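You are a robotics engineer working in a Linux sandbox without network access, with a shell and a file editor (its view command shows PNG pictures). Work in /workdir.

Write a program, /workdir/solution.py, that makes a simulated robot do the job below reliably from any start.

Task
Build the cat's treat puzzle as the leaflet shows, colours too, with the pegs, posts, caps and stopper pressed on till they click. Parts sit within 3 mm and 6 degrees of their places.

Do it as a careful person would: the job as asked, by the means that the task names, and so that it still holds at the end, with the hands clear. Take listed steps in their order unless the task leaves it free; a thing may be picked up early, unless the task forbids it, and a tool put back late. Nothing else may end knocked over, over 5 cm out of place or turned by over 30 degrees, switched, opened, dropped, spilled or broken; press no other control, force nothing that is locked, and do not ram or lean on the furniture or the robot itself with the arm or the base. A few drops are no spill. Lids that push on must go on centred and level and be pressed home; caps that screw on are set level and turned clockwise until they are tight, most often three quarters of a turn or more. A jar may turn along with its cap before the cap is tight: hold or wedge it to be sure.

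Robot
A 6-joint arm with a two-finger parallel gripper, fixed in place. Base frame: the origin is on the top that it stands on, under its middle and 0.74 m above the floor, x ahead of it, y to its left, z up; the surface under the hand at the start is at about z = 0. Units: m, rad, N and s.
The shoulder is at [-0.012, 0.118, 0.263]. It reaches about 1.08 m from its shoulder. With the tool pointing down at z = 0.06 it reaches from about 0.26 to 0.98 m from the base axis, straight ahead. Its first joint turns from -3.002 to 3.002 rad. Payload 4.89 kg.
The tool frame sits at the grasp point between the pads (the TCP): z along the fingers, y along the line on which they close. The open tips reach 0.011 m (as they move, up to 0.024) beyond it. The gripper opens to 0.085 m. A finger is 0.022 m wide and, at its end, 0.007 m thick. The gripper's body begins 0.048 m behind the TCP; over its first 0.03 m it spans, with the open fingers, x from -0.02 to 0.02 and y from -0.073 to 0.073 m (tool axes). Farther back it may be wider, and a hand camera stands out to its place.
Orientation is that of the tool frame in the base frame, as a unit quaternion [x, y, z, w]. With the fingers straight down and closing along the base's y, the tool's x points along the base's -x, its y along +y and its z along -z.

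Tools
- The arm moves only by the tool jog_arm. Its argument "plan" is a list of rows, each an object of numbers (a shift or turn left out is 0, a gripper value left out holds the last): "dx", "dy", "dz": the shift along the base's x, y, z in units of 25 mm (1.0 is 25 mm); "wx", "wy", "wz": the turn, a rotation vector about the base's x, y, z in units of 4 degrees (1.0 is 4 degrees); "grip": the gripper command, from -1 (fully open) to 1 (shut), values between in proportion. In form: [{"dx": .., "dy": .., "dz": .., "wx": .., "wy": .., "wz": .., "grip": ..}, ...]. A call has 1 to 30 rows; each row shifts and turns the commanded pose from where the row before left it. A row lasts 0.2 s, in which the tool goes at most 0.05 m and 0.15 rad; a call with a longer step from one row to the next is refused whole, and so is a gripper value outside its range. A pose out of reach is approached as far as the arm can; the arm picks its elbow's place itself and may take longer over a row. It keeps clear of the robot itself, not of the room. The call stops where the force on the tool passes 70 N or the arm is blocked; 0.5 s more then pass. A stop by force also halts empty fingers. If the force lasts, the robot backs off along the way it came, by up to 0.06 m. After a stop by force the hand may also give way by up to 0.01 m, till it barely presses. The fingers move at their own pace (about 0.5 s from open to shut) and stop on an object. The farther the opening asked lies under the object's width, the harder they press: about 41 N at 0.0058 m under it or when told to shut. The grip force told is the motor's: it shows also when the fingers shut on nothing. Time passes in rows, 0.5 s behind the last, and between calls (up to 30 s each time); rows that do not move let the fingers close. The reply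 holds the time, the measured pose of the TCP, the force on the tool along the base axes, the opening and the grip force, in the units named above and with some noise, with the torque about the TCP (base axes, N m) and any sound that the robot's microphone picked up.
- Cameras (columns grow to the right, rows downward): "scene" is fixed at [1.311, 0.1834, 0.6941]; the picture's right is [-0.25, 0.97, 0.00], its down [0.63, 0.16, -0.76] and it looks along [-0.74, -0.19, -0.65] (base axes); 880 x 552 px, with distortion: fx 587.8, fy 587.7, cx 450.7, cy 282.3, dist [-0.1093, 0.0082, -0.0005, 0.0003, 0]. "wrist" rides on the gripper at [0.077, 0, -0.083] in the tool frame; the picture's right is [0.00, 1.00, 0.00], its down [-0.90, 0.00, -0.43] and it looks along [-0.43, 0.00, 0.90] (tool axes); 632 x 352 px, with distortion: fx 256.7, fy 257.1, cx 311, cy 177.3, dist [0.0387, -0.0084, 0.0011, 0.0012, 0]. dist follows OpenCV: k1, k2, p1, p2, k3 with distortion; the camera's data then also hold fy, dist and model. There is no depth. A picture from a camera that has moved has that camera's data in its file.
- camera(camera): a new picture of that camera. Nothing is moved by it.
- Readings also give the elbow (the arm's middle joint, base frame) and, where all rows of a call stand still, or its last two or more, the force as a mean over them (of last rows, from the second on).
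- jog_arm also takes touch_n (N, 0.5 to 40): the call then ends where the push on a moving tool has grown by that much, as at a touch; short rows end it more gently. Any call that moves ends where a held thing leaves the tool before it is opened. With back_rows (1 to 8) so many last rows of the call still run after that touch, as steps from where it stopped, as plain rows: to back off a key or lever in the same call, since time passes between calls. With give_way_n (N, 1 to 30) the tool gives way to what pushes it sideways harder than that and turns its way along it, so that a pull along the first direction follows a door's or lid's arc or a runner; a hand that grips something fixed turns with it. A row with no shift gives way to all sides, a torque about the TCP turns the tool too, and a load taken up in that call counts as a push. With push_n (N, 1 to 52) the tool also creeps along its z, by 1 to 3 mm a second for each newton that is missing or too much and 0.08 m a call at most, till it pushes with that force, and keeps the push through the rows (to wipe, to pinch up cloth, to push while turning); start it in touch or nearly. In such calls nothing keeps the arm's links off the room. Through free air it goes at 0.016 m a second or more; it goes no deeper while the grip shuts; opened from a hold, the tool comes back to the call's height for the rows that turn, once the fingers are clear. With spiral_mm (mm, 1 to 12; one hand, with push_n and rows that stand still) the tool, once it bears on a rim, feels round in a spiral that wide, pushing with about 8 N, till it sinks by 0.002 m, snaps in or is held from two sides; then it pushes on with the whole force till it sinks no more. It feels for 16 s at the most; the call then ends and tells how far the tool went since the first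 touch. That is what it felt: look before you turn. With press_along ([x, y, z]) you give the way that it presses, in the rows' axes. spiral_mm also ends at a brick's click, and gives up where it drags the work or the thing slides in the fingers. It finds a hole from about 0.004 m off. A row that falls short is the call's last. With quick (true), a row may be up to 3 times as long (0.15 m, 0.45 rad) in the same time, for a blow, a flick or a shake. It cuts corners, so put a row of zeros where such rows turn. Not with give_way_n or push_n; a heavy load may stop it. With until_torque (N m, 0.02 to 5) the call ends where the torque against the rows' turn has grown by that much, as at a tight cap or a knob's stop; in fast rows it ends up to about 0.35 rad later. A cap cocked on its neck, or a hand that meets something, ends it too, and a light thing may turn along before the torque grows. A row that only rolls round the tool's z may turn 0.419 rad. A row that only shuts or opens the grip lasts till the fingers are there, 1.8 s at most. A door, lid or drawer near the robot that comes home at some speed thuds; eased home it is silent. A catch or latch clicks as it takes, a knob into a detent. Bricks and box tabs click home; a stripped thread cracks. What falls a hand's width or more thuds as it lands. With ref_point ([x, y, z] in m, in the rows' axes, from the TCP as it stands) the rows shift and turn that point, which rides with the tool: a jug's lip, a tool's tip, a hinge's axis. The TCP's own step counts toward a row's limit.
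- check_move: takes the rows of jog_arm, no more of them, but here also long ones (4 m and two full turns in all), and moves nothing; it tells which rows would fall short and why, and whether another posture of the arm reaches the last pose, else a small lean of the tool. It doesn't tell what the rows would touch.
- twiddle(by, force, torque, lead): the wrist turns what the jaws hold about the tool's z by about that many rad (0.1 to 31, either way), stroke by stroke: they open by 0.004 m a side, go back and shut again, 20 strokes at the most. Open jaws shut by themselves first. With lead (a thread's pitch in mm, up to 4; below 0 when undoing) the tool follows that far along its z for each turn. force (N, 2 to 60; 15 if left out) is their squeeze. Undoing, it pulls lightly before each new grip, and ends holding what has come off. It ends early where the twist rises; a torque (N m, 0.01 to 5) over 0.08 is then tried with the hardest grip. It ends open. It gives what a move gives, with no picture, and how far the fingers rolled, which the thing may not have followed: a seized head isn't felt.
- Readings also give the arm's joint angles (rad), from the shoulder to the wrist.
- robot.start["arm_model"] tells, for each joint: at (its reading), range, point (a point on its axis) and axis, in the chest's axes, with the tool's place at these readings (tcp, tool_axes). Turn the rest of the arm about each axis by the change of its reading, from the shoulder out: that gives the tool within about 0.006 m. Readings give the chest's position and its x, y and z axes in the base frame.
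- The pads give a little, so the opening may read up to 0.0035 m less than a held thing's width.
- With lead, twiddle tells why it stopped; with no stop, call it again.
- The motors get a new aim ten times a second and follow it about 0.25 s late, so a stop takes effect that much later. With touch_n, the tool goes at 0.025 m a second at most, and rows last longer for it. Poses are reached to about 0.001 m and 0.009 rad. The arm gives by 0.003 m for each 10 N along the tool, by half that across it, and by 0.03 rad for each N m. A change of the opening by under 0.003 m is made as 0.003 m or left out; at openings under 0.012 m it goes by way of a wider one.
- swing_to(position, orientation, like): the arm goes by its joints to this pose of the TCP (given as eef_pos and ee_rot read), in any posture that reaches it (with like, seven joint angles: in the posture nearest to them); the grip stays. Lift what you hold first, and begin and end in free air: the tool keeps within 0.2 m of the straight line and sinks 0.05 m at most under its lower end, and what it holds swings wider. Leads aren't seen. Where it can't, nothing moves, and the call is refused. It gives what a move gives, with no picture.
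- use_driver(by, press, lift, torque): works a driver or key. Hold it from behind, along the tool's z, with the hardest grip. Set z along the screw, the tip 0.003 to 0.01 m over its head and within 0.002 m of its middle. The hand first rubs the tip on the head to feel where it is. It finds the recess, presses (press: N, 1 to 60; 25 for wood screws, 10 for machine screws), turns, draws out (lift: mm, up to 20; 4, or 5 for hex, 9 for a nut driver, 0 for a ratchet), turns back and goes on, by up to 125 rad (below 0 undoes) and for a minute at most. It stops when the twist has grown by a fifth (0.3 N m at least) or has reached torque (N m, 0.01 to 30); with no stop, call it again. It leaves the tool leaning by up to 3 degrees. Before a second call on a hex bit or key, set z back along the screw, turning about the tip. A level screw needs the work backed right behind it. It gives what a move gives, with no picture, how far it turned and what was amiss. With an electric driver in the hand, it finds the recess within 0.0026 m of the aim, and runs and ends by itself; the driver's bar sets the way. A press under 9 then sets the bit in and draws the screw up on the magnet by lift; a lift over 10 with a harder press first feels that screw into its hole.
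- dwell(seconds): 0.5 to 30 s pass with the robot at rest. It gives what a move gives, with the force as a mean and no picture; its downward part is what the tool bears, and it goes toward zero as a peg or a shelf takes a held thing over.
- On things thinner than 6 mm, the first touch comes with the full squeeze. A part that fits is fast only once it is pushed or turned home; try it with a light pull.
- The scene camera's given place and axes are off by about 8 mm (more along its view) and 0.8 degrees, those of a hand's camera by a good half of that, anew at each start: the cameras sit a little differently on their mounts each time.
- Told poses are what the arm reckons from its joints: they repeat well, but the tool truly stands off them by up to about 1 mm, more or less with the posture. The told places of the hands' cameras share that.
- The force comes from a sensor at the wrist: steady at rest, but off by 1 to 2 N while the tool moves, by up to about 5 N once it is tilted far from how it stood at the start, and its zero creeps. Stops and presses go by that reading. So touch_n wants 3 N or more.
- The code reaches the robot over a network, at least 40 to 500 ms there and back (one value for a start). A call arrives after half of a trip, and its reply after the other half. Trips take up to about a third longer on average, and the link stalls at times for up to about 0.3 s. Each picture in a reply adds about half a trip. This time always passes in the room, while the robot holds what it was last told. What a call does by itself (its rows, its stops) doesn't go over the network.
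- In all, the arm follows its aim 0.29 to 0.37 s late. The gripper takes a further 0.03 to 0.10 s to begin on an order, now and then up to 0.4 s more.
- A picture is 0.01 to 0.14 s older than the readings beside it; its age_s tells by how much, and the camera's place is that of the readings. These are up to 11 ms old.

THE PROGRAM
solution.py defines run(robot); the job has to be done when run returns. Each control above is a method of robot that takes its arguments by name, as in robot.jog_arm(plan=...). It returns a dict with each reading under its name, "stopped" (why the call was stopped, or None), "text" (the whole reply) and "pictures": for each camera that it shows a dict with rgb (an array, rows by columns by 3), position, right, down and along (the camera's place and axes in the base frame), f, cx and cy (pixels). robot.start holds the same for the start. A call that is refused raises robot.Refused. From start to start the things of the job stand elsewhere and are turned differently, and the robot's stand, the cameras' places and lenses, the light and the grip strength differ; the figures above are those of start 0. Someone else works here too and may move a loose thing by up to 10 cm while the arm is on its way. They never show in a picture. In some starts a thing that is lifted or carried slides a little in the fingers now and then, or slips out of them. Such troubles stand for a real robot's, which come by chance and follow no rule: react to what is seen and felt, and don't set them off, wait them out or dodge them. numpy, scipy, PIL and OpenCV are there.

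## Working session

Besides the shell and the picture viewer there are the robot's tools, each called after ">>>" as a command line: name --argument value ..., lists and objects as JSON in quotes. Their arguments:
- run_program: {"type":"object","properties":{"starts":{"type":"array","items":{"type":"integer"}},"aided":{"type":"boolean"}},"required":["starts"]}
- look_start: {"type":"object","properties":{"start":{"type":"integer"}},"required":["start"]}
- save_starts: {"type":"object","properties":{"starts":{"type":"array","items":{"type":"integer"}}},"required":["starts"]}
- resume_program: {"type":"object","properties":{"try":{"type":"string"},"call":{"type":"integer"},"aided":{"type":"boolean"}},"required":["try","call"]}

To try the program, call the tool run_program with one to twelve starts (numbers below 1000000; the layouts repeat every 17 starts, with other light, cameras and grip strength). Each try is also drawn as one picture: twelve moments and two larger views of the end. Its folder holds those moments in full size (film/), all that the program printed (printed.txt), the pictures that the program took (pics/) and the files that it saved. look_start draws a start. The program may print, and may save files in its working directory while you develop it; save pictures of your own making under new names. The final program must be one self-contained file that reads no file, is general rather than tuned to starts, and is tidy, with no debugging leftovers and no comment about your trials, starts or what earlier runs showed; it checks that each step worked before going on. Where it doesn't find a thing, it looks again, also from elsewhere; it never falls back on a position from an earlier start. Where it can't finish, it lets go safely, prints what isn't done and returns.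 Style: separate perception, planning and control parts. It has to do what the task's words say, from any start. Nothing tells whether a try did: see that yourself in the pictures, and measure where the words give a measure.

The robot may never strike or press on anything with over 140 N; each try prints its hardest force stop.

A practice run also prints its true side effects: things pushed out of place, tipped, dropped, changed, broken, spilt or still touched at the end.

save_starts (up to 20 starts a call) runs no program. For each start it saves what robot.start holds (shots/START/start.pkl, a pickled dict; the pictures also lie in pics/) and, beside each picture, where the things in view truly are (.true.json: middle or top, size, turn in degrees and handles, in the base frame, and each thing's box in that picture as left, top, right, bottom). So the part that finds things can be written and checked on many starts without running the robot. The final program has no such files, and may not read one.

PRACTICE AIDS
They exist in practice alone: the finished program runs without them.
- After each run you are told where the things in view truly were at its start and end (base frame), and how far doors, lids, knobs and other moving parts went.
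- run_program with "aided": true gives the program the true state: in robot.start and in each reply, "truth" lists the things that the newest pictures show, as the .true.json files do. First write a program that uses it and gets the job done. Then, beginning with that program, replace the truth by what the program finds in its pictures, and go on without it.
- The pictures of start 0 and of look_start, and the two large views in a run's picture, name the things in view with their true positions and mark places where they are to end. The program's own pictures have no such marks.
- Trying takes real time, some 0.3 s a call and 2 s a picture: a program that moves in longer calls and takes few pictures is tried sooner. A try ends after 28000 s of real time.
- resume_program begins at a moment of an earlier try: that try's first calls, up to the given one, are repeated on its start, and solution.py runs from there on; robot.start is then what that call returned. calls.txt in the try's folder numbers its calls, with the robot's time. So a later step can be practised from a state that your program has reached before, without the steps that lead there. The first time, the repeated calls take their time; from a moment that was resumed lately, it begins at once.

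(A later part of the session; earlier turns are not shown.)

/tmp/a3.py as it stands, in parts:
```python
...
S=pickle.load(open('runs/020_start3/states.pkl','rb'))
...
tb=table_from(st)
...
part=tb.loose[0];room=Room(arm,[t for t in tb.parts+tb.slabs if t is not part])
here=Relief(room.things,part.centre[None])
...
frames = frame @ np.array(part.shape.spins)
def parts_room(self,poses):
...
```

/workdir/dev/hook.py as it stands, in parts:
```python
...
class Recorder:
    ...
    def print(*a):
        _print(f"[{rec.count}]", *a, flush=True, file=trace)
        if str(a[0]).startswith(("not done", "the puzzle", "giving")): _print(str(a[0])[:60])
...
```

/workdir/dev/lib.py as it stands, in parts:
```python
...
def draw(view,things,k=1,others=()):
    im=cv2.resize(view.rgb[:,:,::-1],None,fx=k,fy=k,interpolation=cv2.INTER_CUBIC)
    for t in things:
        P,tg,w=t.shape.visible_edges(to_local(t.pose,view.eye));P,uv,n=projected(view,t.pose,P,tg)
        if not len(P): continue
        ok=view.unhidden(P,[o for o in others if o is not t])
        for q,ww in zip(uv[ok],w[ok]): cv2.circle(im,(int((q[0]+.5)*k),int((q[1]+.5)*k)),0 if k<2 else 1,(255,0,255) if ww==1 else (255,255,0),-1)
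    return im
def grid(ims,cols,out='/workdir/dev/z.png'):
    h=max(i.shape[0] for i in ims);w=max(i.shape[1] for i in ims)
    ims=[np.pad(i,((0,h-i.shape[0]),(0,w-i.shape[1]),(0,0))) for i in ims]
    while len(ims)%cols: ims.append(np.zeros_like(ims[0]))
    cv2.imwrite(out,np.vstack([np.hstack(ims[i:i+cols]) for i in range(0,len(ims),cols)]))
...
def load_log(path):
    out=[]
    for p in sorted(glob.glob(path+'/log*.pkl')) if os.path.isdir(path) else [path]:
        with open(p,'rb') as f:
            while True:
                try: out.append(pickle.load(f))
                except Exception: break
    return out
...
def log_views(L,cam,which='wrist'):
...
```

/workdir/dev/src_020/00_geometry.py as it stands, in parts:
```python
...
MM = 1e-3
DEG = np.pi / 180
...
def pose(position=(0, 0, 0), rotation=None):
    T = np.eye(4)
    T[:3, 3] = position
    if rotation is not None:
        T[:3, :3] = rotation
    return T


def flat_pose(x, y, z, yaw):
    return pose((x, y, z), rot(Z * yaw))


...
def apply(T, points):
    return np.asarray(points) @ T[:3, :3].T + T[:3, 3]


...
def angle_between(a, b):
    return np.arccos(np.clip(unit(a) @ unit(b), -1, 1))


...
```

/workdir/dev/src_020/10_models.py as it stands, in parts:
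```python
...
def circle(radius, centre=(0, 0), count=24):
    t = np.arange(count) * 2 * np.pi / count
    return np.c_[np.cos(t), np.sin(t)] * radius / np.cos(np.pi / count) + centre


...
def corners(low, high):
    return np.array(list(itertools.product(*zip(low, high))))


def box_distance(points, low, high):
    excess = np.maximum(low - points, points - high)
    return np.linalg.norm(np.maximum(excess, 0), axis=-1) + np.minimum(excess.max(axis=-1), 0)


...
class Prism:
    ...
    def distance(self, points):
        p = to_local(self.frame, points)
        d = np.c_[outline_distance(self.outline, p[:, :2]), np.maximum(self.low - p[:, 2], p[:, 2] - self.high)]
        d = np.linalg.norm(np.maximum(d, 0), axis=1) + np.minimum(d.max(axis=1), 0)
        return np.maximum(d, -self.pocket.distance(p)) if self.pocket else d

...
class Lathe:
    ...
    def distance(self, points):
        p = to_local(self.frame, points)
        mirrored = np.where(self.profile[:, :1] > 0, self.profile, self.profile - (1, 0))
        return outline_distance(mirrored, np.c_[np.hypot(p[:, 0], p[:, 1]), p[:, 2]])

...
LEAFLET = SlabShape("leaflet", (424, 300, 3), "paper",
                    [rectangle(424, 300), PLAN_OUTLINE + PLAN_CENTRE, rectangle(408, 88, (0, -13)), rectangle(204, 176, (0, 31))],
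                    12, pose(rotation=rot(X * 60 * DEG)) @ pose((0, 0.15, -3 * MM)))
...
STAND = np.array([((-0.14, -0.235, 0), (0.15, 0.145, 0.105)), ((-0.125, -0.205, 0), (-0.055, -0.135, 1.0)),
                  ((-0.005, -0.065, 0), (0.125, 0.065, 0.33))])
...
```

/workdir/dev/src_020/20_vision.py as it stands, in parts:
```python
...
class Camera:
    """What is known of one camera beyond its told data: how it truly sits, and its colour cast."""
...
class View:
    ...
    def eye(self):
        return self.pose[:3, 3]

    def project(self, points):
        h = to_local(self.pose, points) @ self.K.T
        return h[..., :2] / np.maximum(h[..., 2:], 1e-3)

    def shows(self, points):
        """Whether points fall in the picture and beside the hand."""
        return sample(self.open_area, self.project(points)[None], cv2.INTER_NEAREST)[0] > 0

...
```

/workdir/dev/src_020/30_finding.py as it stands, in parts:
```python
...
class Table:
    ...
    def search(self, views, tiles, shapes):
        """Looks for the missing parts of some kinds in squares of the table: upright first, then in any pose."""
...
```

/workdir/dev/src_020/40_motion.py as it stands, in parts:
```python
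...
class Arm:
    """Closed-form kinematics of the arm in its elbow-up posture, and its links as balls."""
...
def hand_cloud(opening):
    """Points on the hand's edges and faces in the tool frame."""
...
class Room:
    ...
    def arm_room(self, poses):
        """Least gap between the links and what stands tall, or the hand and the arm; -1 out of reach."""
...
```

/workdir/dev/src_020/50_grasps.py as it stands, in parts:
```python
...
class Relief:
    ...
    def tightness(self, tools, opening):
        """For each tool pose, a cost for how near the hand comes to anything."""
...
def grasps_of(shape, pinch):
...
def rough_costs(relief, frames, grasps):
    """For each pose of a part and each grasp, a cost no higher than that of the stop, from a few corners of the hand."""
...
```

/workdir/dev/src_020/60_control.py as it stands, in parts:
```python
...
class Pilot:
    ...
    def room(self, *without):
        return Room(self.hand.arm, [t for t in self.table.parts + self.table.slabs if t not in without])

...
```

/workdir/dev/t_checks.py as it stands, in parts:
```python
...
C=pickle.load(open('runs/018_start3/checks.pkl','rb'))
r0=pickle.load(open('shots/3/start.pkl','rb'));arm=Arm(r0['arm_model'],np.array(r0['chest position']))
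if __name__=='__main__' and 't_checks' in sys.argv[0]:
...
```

```bash
cd /workdir && export OMP_NUM_THREADS=1 && cat >> /tmp/a3.py <<'EOF'
print('----')
for pinch in part.shape.pinches[1:3]+part.shape.pinches[-2:]:
    g=grasps_of(part.shape,pinch)
    bound=g.costs+rough_costs(here,frames,g)
    i,j=np.nonzero(np.isfinite(bound));tools=frames[i]@g.poses[j]
    ar=room.arm_room(tools);ar2=room.arm_room(tools+pose(.07*Z)-np.eye(4))
    sh=here.tightness(tools,pinch.width*MM)
    m=np.flatnonzero(sh<6)
    P=parts_room(room,tools[m]);best=np.argsort(-ar[m])[:3]
    for b in best: print(pinch.width,'   ',round(ar[m][b],3),round(ar2[m][b],3),sh[m][b],'lean',round(angle_between(tools[m][b][:3,2],-Z)/DEG),tools[m][b][:3,2],tools[m][b][:3,0],{k:round(v[b],3) for k,v in P.items() if v[b]<.05})
pinch=part.shape.pinches[0];g=grasps_of(part.shape,pinch)
bound=g.costs+rough_costs(here,frames,g)
i,j=np.nonzero(np.isfinite(bound));tools=frames[i]@g.poses[j]
ar=room.arm_room(tools)
res=[]
for T,a,jj in zip(tools,ar,j):
    if a<.004: continue
    pts=apply(T,hand_cloud(.018));d=[tb.trays[1].distance(pts).min(),box_distance(pts,*STAND[0]).min(),pts[:,2].min()]
    res.append((min(d),d,a,T,g.costs[jj]))
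for m,d,a,T,c in sorted(res,key=lambda r:-r[0])[:10]: print(np.array(d)*1e3,round(a,3),round(c,1),T[:3,2],T[:3,0],T[:3,3]*1e3)
L=load_log('runs/020_start3')[:720]
cam=Camera();cam.mount,cam.gains,cam.calibrated=S[0]['mount'],S[0]['gains'],True
V=[v for v in log_views(L,cam) if 690<v.call<715]
ims=[]
for v in V[:6]:
    im=draw(v,[part,tb.trays[1]])
    for low,high in STAND[:1]:
        c=corners(low,high)
        for a in c:
            for b in c:
                if (a!=b).sum()==1:
                    p=a+np.linspace(0,1,60)[:,None]*(b-a);p=p[v.shows(p)]
                    if len(p):
                        for q in v.project(p): cv2.circle(im,(int(q[0]),int(q[1])),1,(0,255,255),-1)
    ims.append(im)
grid(ims,2)
EOF
python /tmp/a3.py | sed -n '/----/,$p'
```

```text
----
40.0     -0.012 -0.012 2.4 lean 30 [ 0.21  0.45 -0.87] [0.37 0.78 0.5 ] {'stand1': np.float64(0.034), 'pole': np.float64(0.01), 'polef': np.float64(-0.012), 'pan': np.float64(-1.941)}
40.0     -0.012 -0.012 2.4 lean 30 [ 0.21  0.45 -0.87] [0.37 0.78 0.5 ] {'stand1': np.float64(0.034), 'pole': np.float64(0.01), 'polef': np.float64(-0.012), 'pan': np.float64(-1.941)}
40.0     -0.012 -0.012 2.4 lean 30 [ 0.21  0.45 -0.87] [0.37 0.78 0.5 ] {'stand1': np.float64(0.036), 'pole': np.float64(0.01), 'polef': np.float64(-0.012), 'pan': np.float64(-1.941)}
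40.0     -1.0 -1.0 2.4 lean 0 [ 0. -0. -1.] [-0.42 -0.91 -0.  ] {'fine': np.float64(-1.0), 'stand1': np.float64(-0.017), 'pole': np.float64(-0.007), 'polef': np.float64(-0.002), 'pan': np.float64(-1.911)}
40.0     -1.0 -1.0 1.1 lean 0 [ 0. -0. -1.] [-0.42 -0.91 -0.  ] {'fine': np.float64(-1.0), 'stand1': np.float64(-0.016), 'pole': np.float64(-0.007), 'polef': np.float64(-0.002), 'pan': np.float64(-1.91)}
40.0     -1.0 -1.0 0.4 lean 0 [ 0. -0. -1.] [-0.42 -0.91 -0.  ] {'fine': np.float64(-1.0), 'stand1': np.float64(-0.015), 'pole': np.float64(-0.006), 'polef': np.float64(-0.001), 'pan': np.float64(-1.91)}
40.1     -0.013 -0.012 1.1 lean 30 [ 0.21  0.45 -0.87] [0.02 0.88 0.47] {'stand1': np.float64(0.045), 'pole': np.float64(0.009), 'polef': np.float64(-0.013), 'pan': np.float64(-1.943)}
40.1     -0.013 -0.012 2.4 lean 30 [ 0.21  0.45 -0.87] [0.02 0.88 0.47] {'stand1': np.float64(0.046), 'pole': np.float64(0.009), 'polef': np.float64(-0.013), 'pan': np.float64(-1.943)}
40.1     -0.017 -0.017 2.4 lean 15 [ 0.11  0.23 -0.97] [0.06 0.97 0.24] {'stand1': np.float64(-0.017), 'pole': np.float64(0.0), 'polef': np.float64(-0.01), 'pan': np.float64(-1.932)}
40.1     -0.013 -0.012 1.1 lean 30 [ 0.21  0.45 -0.87] [-0.02 -0.88 -0.47] {'stand1': np.float64(0.045), 'pole': np.float64(0.009), 'polef': np.float64(-0.013), 'pan': np.float64(-1.943)}
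40.1     -0.013 -0.012 2.4 lean 30 [ 0.21  0.45 -0.87] [-0.02 -0.88 -0.47] {'stand1': np.float64(0.046), 'pole': np.float64(0.009), 'polef': np.float64(-0.013), 'pan': np.float64(-1.943)}
40.1     -0.017 -0.017 2.4 lean 15 [ 0.11  0.23 -0.97] [-0.06 -0.97 -0.24] {'stand1': np.float64(-0.017), 'pole': np.float64(0.0), 'polef': np.float64(-0.01), 'pan': np.float64(-1.932)}
[-1.26 13.18  4.92] 0.011 5.1 [-0.23  0.11 -0.97] [-0.87  0.41  0.26] [  86.87 -315.92   30.88]
[-1.26 13.18  4.92] 0.011 5.1 [-0.23  0.11 -0.97] [ 0.87 -0.41 -0.26] [  86.87 -315.92   30.88]
[-1.69 19.37  4.62] 0.033 5.0 [-0.38  0.18 -0.91] [ 0.82 -0.38 -0.42] [  90.42 -317.58   30.95]
[-1.69 19.37  4.62] 0.033 5.0 [-0.38  0.18 -0.91] [-0.82  0.38  0.42] [  90.42 -317.58   30.95]
[-1.9  13.82  4.92] 0.012 4.5 [-0.23  0.11 -0.97] [-0.87  0.41  0.26] [  88.23 -316.55   30.88]
[-1.9  13.82  4.92] 0.012 4.5 [-0.23  0.11 -0.97] [ 0.87 -0.41 -0.26] [  88.23 -316.55   30.88]
[-2.06 16.29  4.01] 0.03 4.7 [-0.31  0.15 -0.94] [-0.85  0.4   0.34] [  88.68 -316.76   30.25]
[-2.06 16.29  4.01] 0.03 4.7 [-0.31  0.15 -0.94] [ 0.85 -0.4  -0.34] [  88.68 -316.76   30.25]
[-2.06 16.93  4.01] 0.031 4.4 [-0.31  0.15 -0.94] [ 0.85 -0.4  -0.34] [  90.03 -317.4    30.25]
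[-2.06 16.93  4.01] 0.031 4.4 [-0.31  0.15 -0.94] [-0.85  0.4   0.34] [  90.03 -317.4    30.25]
```

View /workdir/dev/z.png

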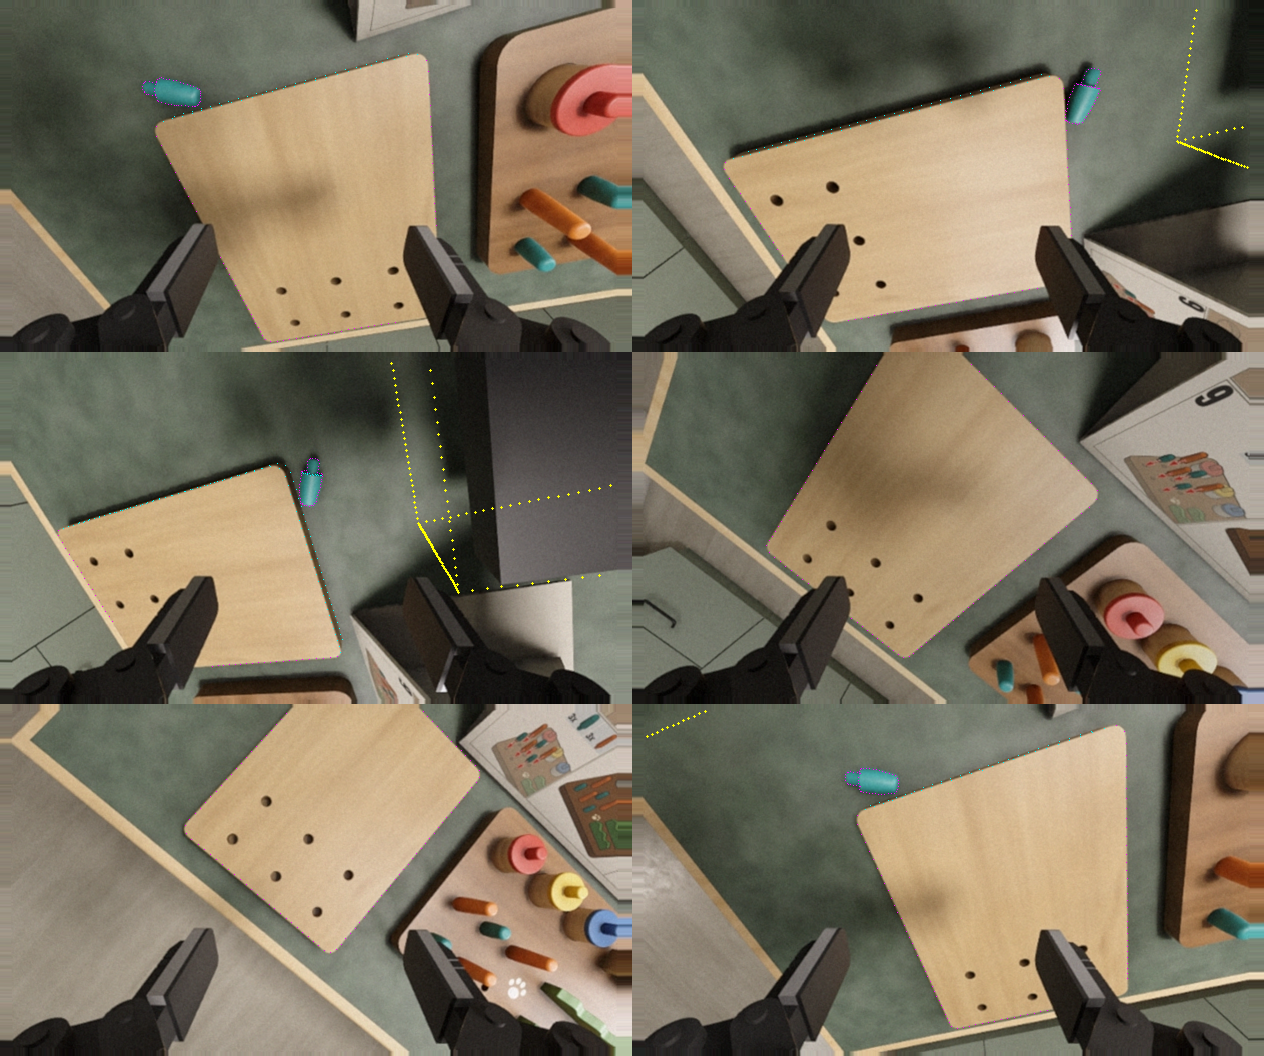

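```bash
cd /workdir && cat dev/t_rand.py; grep -n "def ramp" -A4 src/20_vision.py; grep -n "def nudged" -A6 src/20_vision.py; grep -n "^def \|^class \|    def " src/20_vision.py
```

```text
exec(open('/workdir/dev/t_cap.py').read().split("def cases")[0])
rng=np.random.default_rng(int(sys.argv[1]));N=int(sys.argv[2]);names=sys.argv[3:]
SH=shapes()
RESTS={'post':[rot(Y*np.pi/2),rot(Y*np.pi/2),rot(X*np.pi/2)],'tube':[rot(X*np.pi/2)@rot(Z*a*DEG) for a in (0,17)],'cap':[np.eye(3),rot(Y*np.pi),rot(Y*np.pi/2)],
 'stopper':[np.eye(3),rot(Y*np.pi),rot(Y*65*DEG)],'cup':[np.eye(3),rot(Y*np.pi),rot(Y*np.pi/2)],'red cover':[np.eye(3),rot(Y*np.pi),rot(Y*135*DEG)],
 'fence':[rot(X*np.pi/2),rot(-X*np.pi/2),np.eye(3)],'tall peg':[rot(Y*93.4*DEG)],'short peg':[rot(Y*np.pi/2)]}
runs=[r for r in sorted(glob.glob('runs/016_*')) if '15' not in r[-2:]]
ST={r:pickle.load(open(r+'/states.pkl','rb')) for r in runs}
r0=pickle.load(open('runs/012_start7/log.pkl','rb'))[2];arm=Arm(r0['arm_model'],np.array(r0['chest position']))
for name in names:
    shape=SH[name];res=[]
    while len(res)<N:
        run_=runs[rng.integers(len(runs))];sts=[s for s in ST[run_] if s['tag']=='after' and s['part'][0]==name]
        if not sts: continue
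        st=sts[rng.integers(len(sts))];tb=table_from(st)
        own=[t for t in tb.loose if t.shape is shape and np.allclose(t.pose,st['part'][1])]
        if not own: continue
        tb.loose.remove(own[0])
        todo=[p for p in tb.places if p.shape is shape and p not in tb.seated]
        goal=tb.home(todo[rng.integers(len(todo))]).centre
        for _ in range(50):
            c=own[0].centre+rng.uniform(0,1)*(goal-own[0].centre)+rng.normal(0,.035,3)
            R=rot(Z*rng.uniform(0,7))@RESTS[name][rng.integers(len(RESTS[name]))]
            g=tb.ground(c[None])[0];part=Thing(shape,pose(np.r_[c[:2],g]-R@shape.centre*(1,1,0)-Z*shape.lowest(R),R));sk=apply(part.pose,shape.skin)
            if min(t.distance(sk+Z*.001).min() for t in tb.parts+tb.slabs)>0: break
        else: continue
        room=Room(arm,tb.parts+tb.slabs);t0=time.time();chain=[];cur=part
        for hop in range(5):
            s=next(plan_pickups(room,st['tool'],cur,home_goals(tb,cur,todo)),None)
            if s: chain.append('home(%.1f)'%s.cost);break
            spots=[]
            for tr in sorted(tb.trays,key=lambda t:np.linalg.norm(t.centre-cur.centre)):
                P=apply(tr.pose, lattice(TRAY.high * (-1, -1, 1) + (0.045, 0.045, 0), TRAY.high - (0.045, 0.045, 0), 0.01))
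                rm=np.min([t.distance(P + 0.02 * Z) for t in tb.parts]+[np.full(len(P),.1)],axis=0);ch=[]
                for k in np.argsort(-rm):
                    if rm[k]>.035 and all(np.linalg.norm(P[k]-q)>.05 for q in ch): ch.append(P[k])
                spots+=ch[:3] if len(spots)<2 else []
            s=next(plan_pickups(room,st['tool'],cur,parking_goals(shape,spots,cur.tilt+10*DEG)),None)
            if not s: chain.append('NONE');break
            load=Thing(shape,inverse(s.tool)@s.part.pose);c0=s.cost;s=plan_parkings(room,s.tool,load,s.pinch,spots,home_goals(tb,cur,todo))[0]
            T=s.goal.pose;up=T[2,:3];rest=shape.nearest_rest(up);chain.append('park %d/%g w%g (%.1f %.1f)'%(round(angle_between(up,Z)/DEG),round(s.goal.cost,1),s.pinch.width,c0,s.cost))
            if angle_between(up,Z)<60*DEG: rest=Z
            if name in('cap','cup','tube') or angle_between(up,Z)<60*DEG: T=pose(T[:3,3],T[:3,:3]@swing(rest,up));T[2,3]=.018-shape.lowest(T[:3,:3])
            cur=Thing(shape,T)
        res.append(chain)
        if not chain[-1].startswith('home'): pickle.dump((name,st,part.pose,cur.pose,[p.spot for p in todo],spots),open('/tmp/case_%s_%d.pkl'%(name.replace(' ',''),len(res)),'wb'))
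        if not chain[-1].startswith('home') or os.environ.get('ALL'): print(name,len(res),run_[-2:],'tilt',round(part.tilt/DEG),'at',to_local(tb.board.pose,part.centre)*1e3,chain,'%.0fs'%(time.time()-t0),flush=True)
    print('==',name,'ok',sum(c[-1].startswith('home') for c in res),'of',N,'hops',np.bincount([len(c) for c in res]),flush=True)
10:def ramp(value, zero, one):
11-    return np.clip((value - zero) / (one - zero), 0, 1)
12-
13-
14-def sample(image, uv, interpolation=cv2.INTER_LINEAR, outside=0):
298:def nudged(T, step, pivot):
299-    """The pose shifted by step[:3] and turned by step[3:] about a point of its own."""
300-    R = rot(step[3:]) @ T[:3, :3]
301-    return pose(apply(T, pivot) + step[:3] - R @ pivot, R)
302-
303-
304-def stiffness(shift, turn, axes=np.eye(3)):
10:def ramp(value, zero, one):
14:def sample(image, uv, interpolation=cv2.INTER_LINEAR, outside=0):
19:class Camera:
22:    def __init__(self):
28:class View:
31:    def __init__(self, picture, camera, tool=None, opening=None):
45:    def cached(self, key, make, variant=None):
52:    def pose(self):
56:    def eye(self):
59:    def project(self, points):
63:    def shows(self, points):
68:    def open_area(self):
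69:        def make():
80:    def unhidden(self, points, others):
98:    def lab(self):
100:        def make():
106:    def hsv(self):
108:        def make():
115:    def colour(self, name):
119:    def hue(self, name):
123:    def disregard(self, bodies, lines):
140:    def searched(self):
143:    def tint(self, name):
147:    def _edges(self):
149:        def make():
160:    def edge_maps(self, blur):
162:        def make():
174:    def activity(self):
176:        def make():
199:def colour_likeness(name, hsv):
211:def projected(view, T, points, tangents):
220:def sketch(shape, direction):
227:def sweep(shape, poses, shifts, views, blur):
234:        def pixels(points):
257:class Matches:
266:    def residuals(self, T):
276:def match_edges(view, shape, T, reach, others):
282:def match_points(view, T, points, tangents, weight, reach):
298:def nudged(T, step, pivot):
304:def stiffness(shift, turn, axes=np.eye(3)):
316:def fit(shape, start, views, prior=LOOSE, others=(), reaches=(4, 3, 2, 1.5), shaded=False):
334:def judged(shape, T, views, others=(), shaded=False):
351:def calibrate(camera, views, board, board_prior=stiffness((30, 30, 1), (0.2, 0.2, 20)),
382:def peaks(scores, poses, shifts, count, apart):
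395:def find_slab(shape, views, centre, half, yaws=np.arange(0, 360, 4) * DEG, others=(), count=10):
```

```bash
cd /workdir && cat > /tmp/lean.py <<'EOF'
import glob,re,collections
R=collections.defaultdict(list)
for f in sorted(glob.glob('runs/01[5-9]_*/trace.txt')+glob.glob('runs/020_*/trace.txt')):
    L=open(f).read().split('\n');name=None;w=None
    for i,l in enumerate(L):
        m=re.search(r'  take (.*) tilt (\d+)',l)
        if m: name,tilt=m.group(1),int(m.group(2))
        m=re.search(r'pick w ([\d.]+)',l)
        if m: w=m.group(1)
        m=re.search(r'seat \(.*lean (\d+)',l)
        if m:
            out='';
            for k in L[i+1:i+40]:
                if re.search(r'  take |   seat |   park ',k): break
                if 'SPIRAL' in k: out+='s'
                if ' tap ' in k: out+='t'
                if 'press' in k: out+='p'
                if 'setback' in k: out+='X'
            R[name.replace('red ','').replace('yellow ','').replace('blue ','')].append((int(m.group(1)),w,out,f.split('/')[1]))
for n,v in R.items():
    print('==',n,len(v))
    for lo,hi in ((0,8),(8,20),(20,32),(32,48),(48,90)):
        s=[x for x in v if lo<=x[0]<hi]
        if s: print('   ',lo,hi,len(s),'X',sum('X' in x[2] for x in s),'spiral/tap',sum('s' in x[2] or 't' in x[2] for x in s),'press',sum('p' in x[2] for x in s),[(x[0],x[1],x[2][-4:],x[3].replace('start','')) for x in s if 'X' in x[2]][:8])
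EOF
python /tmp/lean.py
```

```text
== post 59
    0 8 59 X 0 spiral/tap 11 press 0 []
== tube 29
    0 8 22 X 0 spiral/tap 0 press 0 []
    8 20 3 X 0 spiral/tap 1 press 0 []
    20 32 2 X 0 spiral/tap 1 press 0 []
    32 48 2 X 0 spiral/tap 1 press 0 []
== cap 64
    0 8 48 X 0 spiral/tap 23 press 0 []
    8 20 3 X 0 spiral/tap 2 press 1 []
    20 32 1 X 1 spiral/tap 1 press 0 [(20, '37', 'sXX', '016_15')]
    32 48 7 X 6 spiral/tap 7 press 1 [(45, '37', 'sX', '017_9'), (45, '37', 'sX', '017_9'), (45, '37', 'sX', '017_9'), (45, '37', 'sX', '017_9'), (45, '37', 'sX', '017_9'), (45, '37', 'sX', '017_9')]
    48 90 5 X 2 spiral/tap 3 press 0 [(50, '19', 'XXXX', '020_32'), (60, '37', 'XX', '020_9')]
== stopper 28
    0 8 28 X 1 spiral/tap 0 press 0 [(5, '32', 'XX', '020_21')]
== cup 85
    0 8 79 X 1 spiral/tap 24 press 0 [(0, '42', 'X', '020_32')]
    8 20 2 X 0 spiral/tap 1 press 0 []
    20 32 1 X 0 spiral/tap 1 press 0 []
    48 90 3 X 1 spiral/tap 2 press 0 [(49, '42', 'sX', '016_10')]
== cover 85
    0 8 58 X 2 spiral/tap 0 press 0 [(0, '14', 'X', '017_12'), (0, '14', 'X', '020_29')]
    8 20 15 X 0 spiral/tap 0 press 0 []
    20 32 9 X 0 spiral/tap 0 press 0 []
    48 90 3 X 0 spiral/tap 0 press 0 []
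== fence 60
    0 8 48 X 1 spiral/tap 8 press 0 [(5, '12', 'sX', '016_15')]
    8 20 6 X 0 spiral/tap 0 press 0 []
    20 32 6 X 0 spiral/tap 0 press 0 []
== short peg 80
    0 8 46 X 0 spiral/tap 5 press 0 []
    8 20 3 X 0 spiral/tap 0 press 0 []
    20 32 1 X 0 spiral/tap 0 press 0 []
    32 48 11 X 1 spiral/tap 1 press 0 [(40, '18', 'XXXX', '020_19')]
    48 90 19 X 1 spiral/tap 5 press 0 [(50, '18', 'tXXX', '020_32')]
== tall peg 83
    0 8 56 X 0 spiral/tap 1 press 0 []
    8 20 3 X 0 spiral/tap 0 press 0 []
    32 48 7 X 0 spiral/tap 0 press 0 []
    48 90 17 X 0 spiral/tap 2 press 0 []
```

```bash
cd /workdir && export OMP_NUM_THREADS=1 && cat > /tmp/leaf.py <<'EOF'
exec(open('/workdir/dev/t_cap.py').read().split("def cases")[0])
import re
r0=pickle.load(open('shots/3/start.pkl','rb'));arm=Arm(r0['arm_model'],np.array(r0['chest position']))
seen={}
for f in sorted(glob.glob('runs/01[5-9]_*/trace.txt')+glob.glob('runs/020_*/trace.txt')):
    s=int(re.search(r'start(\d+)',f).group(1));t=open(f).read()
    m=re.findall(r'leaflet 0 ([\d.]+) \[(.*?)\] ([-\d.]+)',t)
    m=[x for x in m if float(x[0])>.45]
    if not m: continue
    p=np.array(m[0][1].split(),float)*MM;T=flat_pose(*p,float(m[0][2])*DEG)
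    P=apply(T,LEAFLET.surface);P=P[P[:,2]>.2]-arm.shoulder;r=np.hypot(*P[:,:2].T);k=r.argmin()
    lim=max([np.arctan2(q[1],q[0])+np.arcsin(min(.06/rr,1))-np.pi/2 for q,rr in zip(P,r) if rr<.21]+[-9])
    pans=[float(x) for x in re.findall(r'joint angles.{0,4}\[([-\d.]+)',open(f.replace('trace','calls')).read())]
    seen.setdefault(s%17,[]).append((f.split('/')[1],p[:2]*1e3,round(float(m[0][2])),'r %.3f bearing %.2f z %.3f lim %.2f'%(r[k],np.arctan2(P[k,1],P[k,0]),P[k,2]+.263,lim),[x[1] for x in m[1:]][-1:]))
for k in sorted(seen):
    for v in seen[k][-1:]: print(k,*v)
EOF
python /tmp/leaf.py
```

```text
0 020_start17 [478.47 107.72] 47 r 0.173 bearing 0.34 z 0.260 lim -0.86 ['519.66 123.47   0.27']
2 020_start19 [ 555.41 -251.65] 6 r 0.296 bearing -0.43 z 0.260 lim -9.00 [' 555.92 -251.22    0.21']
3 020_start37 [ 443.68 -307.75] 2 r 0.235 bearing -0.78 z 0.260 lim -9.00 [' 443.91 -307.9     0.31']
4 020_start21 [462.23 105.85] 53 r 0.157 bearing 0.16 z 0.260 lim -0.90 ['459.48  90.99   0.26']
9 020_start9 [ 572.32 -216.28] -1 r 0.309 bearing -0.21 z 0.260 lim -9.00 [' 571.54 -216.23    0.64']
12 020_start29 [ 263.71 -411.17] 91 r 0.208 bearing -1.33 z 0.260 lim -2.59 [' 258.37 -413.65    0.27']
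15 020_start32 [554.59 151.59] 55 r 0.258 bearing 0.24 z 0.260 lim -9.00 ['555.04 152.15   0.41']
```

```bash
cd /workdir && export OMP_NUM_THREADS=1 && grep -h "leaflet" runs/016_start13/trace.txt runs/020_start17/trace.txt runs/020_start21/trace.txt | head -20; python - <<'EOF'
import json
for s in range(17):
    try:
        t=json.load(open(f'shots/{s}/pics/000_scene.true.json'))['things']
    except Exception as e: print(s,e); continue
    print(s,[(x['name'],[round(c,3) for c in x.get('centre',x.get('top',[]))][:2],x.get('turn')) for x in t if 'board' in x['name'] or 'leaf' in x['name']])
EOF
```

```text
[13]    leaflet 0.7 0.66 [ 571.87 -323.22    0.57] -1.1234614135801464
[14]    leaflet 0 0.54 [478.47 107.72   0.42] 46.5185754141393
[41]    leaflet moved 0.21 0.67 [38.96 14.5  -0.36]
[43]    leaflet 0 0.5 [519.48 122.5    0.46] 48.116132676543934
[665]    leaflet 0 0.48 [519.66 123.47   0.27] 48.275507228800336
[13]    leaflet 0 0.62 [462.23 105.85   0.49] 53.45308899596896
[39]    leaflet moved 0.26 0.7 [ 16.35 -16.97   0.18]
[41]    leaflet 0 0.57 [478.8   88.66   0.42] 60.706863008182474
[232]    leaflet moved 0.34 0.61 [-13.    -6.47  -9.64]
[234]    leaflet 0 0.52 [468.01  86.59   0.32] 64.04930483536035
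[529]    leaflet moved 0.31 0.66 [-3.92  7.41  9.56]
[532]    leaflet 0 0.56 [461.15  89.78   0.43] 70.46568281183643
[863]    leaflet 0 0.56 [459.48  90.99   0.26] 71.65817959421902
0 [('cat puzzle board', [0.608, -0.071], None)]
1 [('cat puzzle board', [0.375, -0.434], None)]
2 [('cat puzzle board', [0.492, -0.438], None)]
3 [('cat puzzle board', [0.492, -0.448], None)]
4 [('cat puzzle board', [0.583, -0.031], None)]
5 [('cat puzzle board', [0.502, -0.423], None)]
6 [('cat puzzle board', [0.49, -0.502], None)]
7 [('cat puzzle board', [0.419, -0.466], None)]
8 [('cat puzzle board', [0.435, -0.477], None)]
9 [('cat puzzle board', [0.482, -0.387], None)]
10 [('cat puzzle board', [0.671, -0.013], None)]
11 [('cat puzzle board', [0.483, -0.488], None)]
12 [('cat puzzle board', [0.46, -0.429], None)]
13 [('cat puzzle board', [0.479, -0.499], None)]
14 [('cat puzzle board', [0.608, -0.071], None)]
15 [('cat puzzle board', [0.608, -0.071], None)]
16 [('cat puzzle board', [0.476, -0.485], None)]
```

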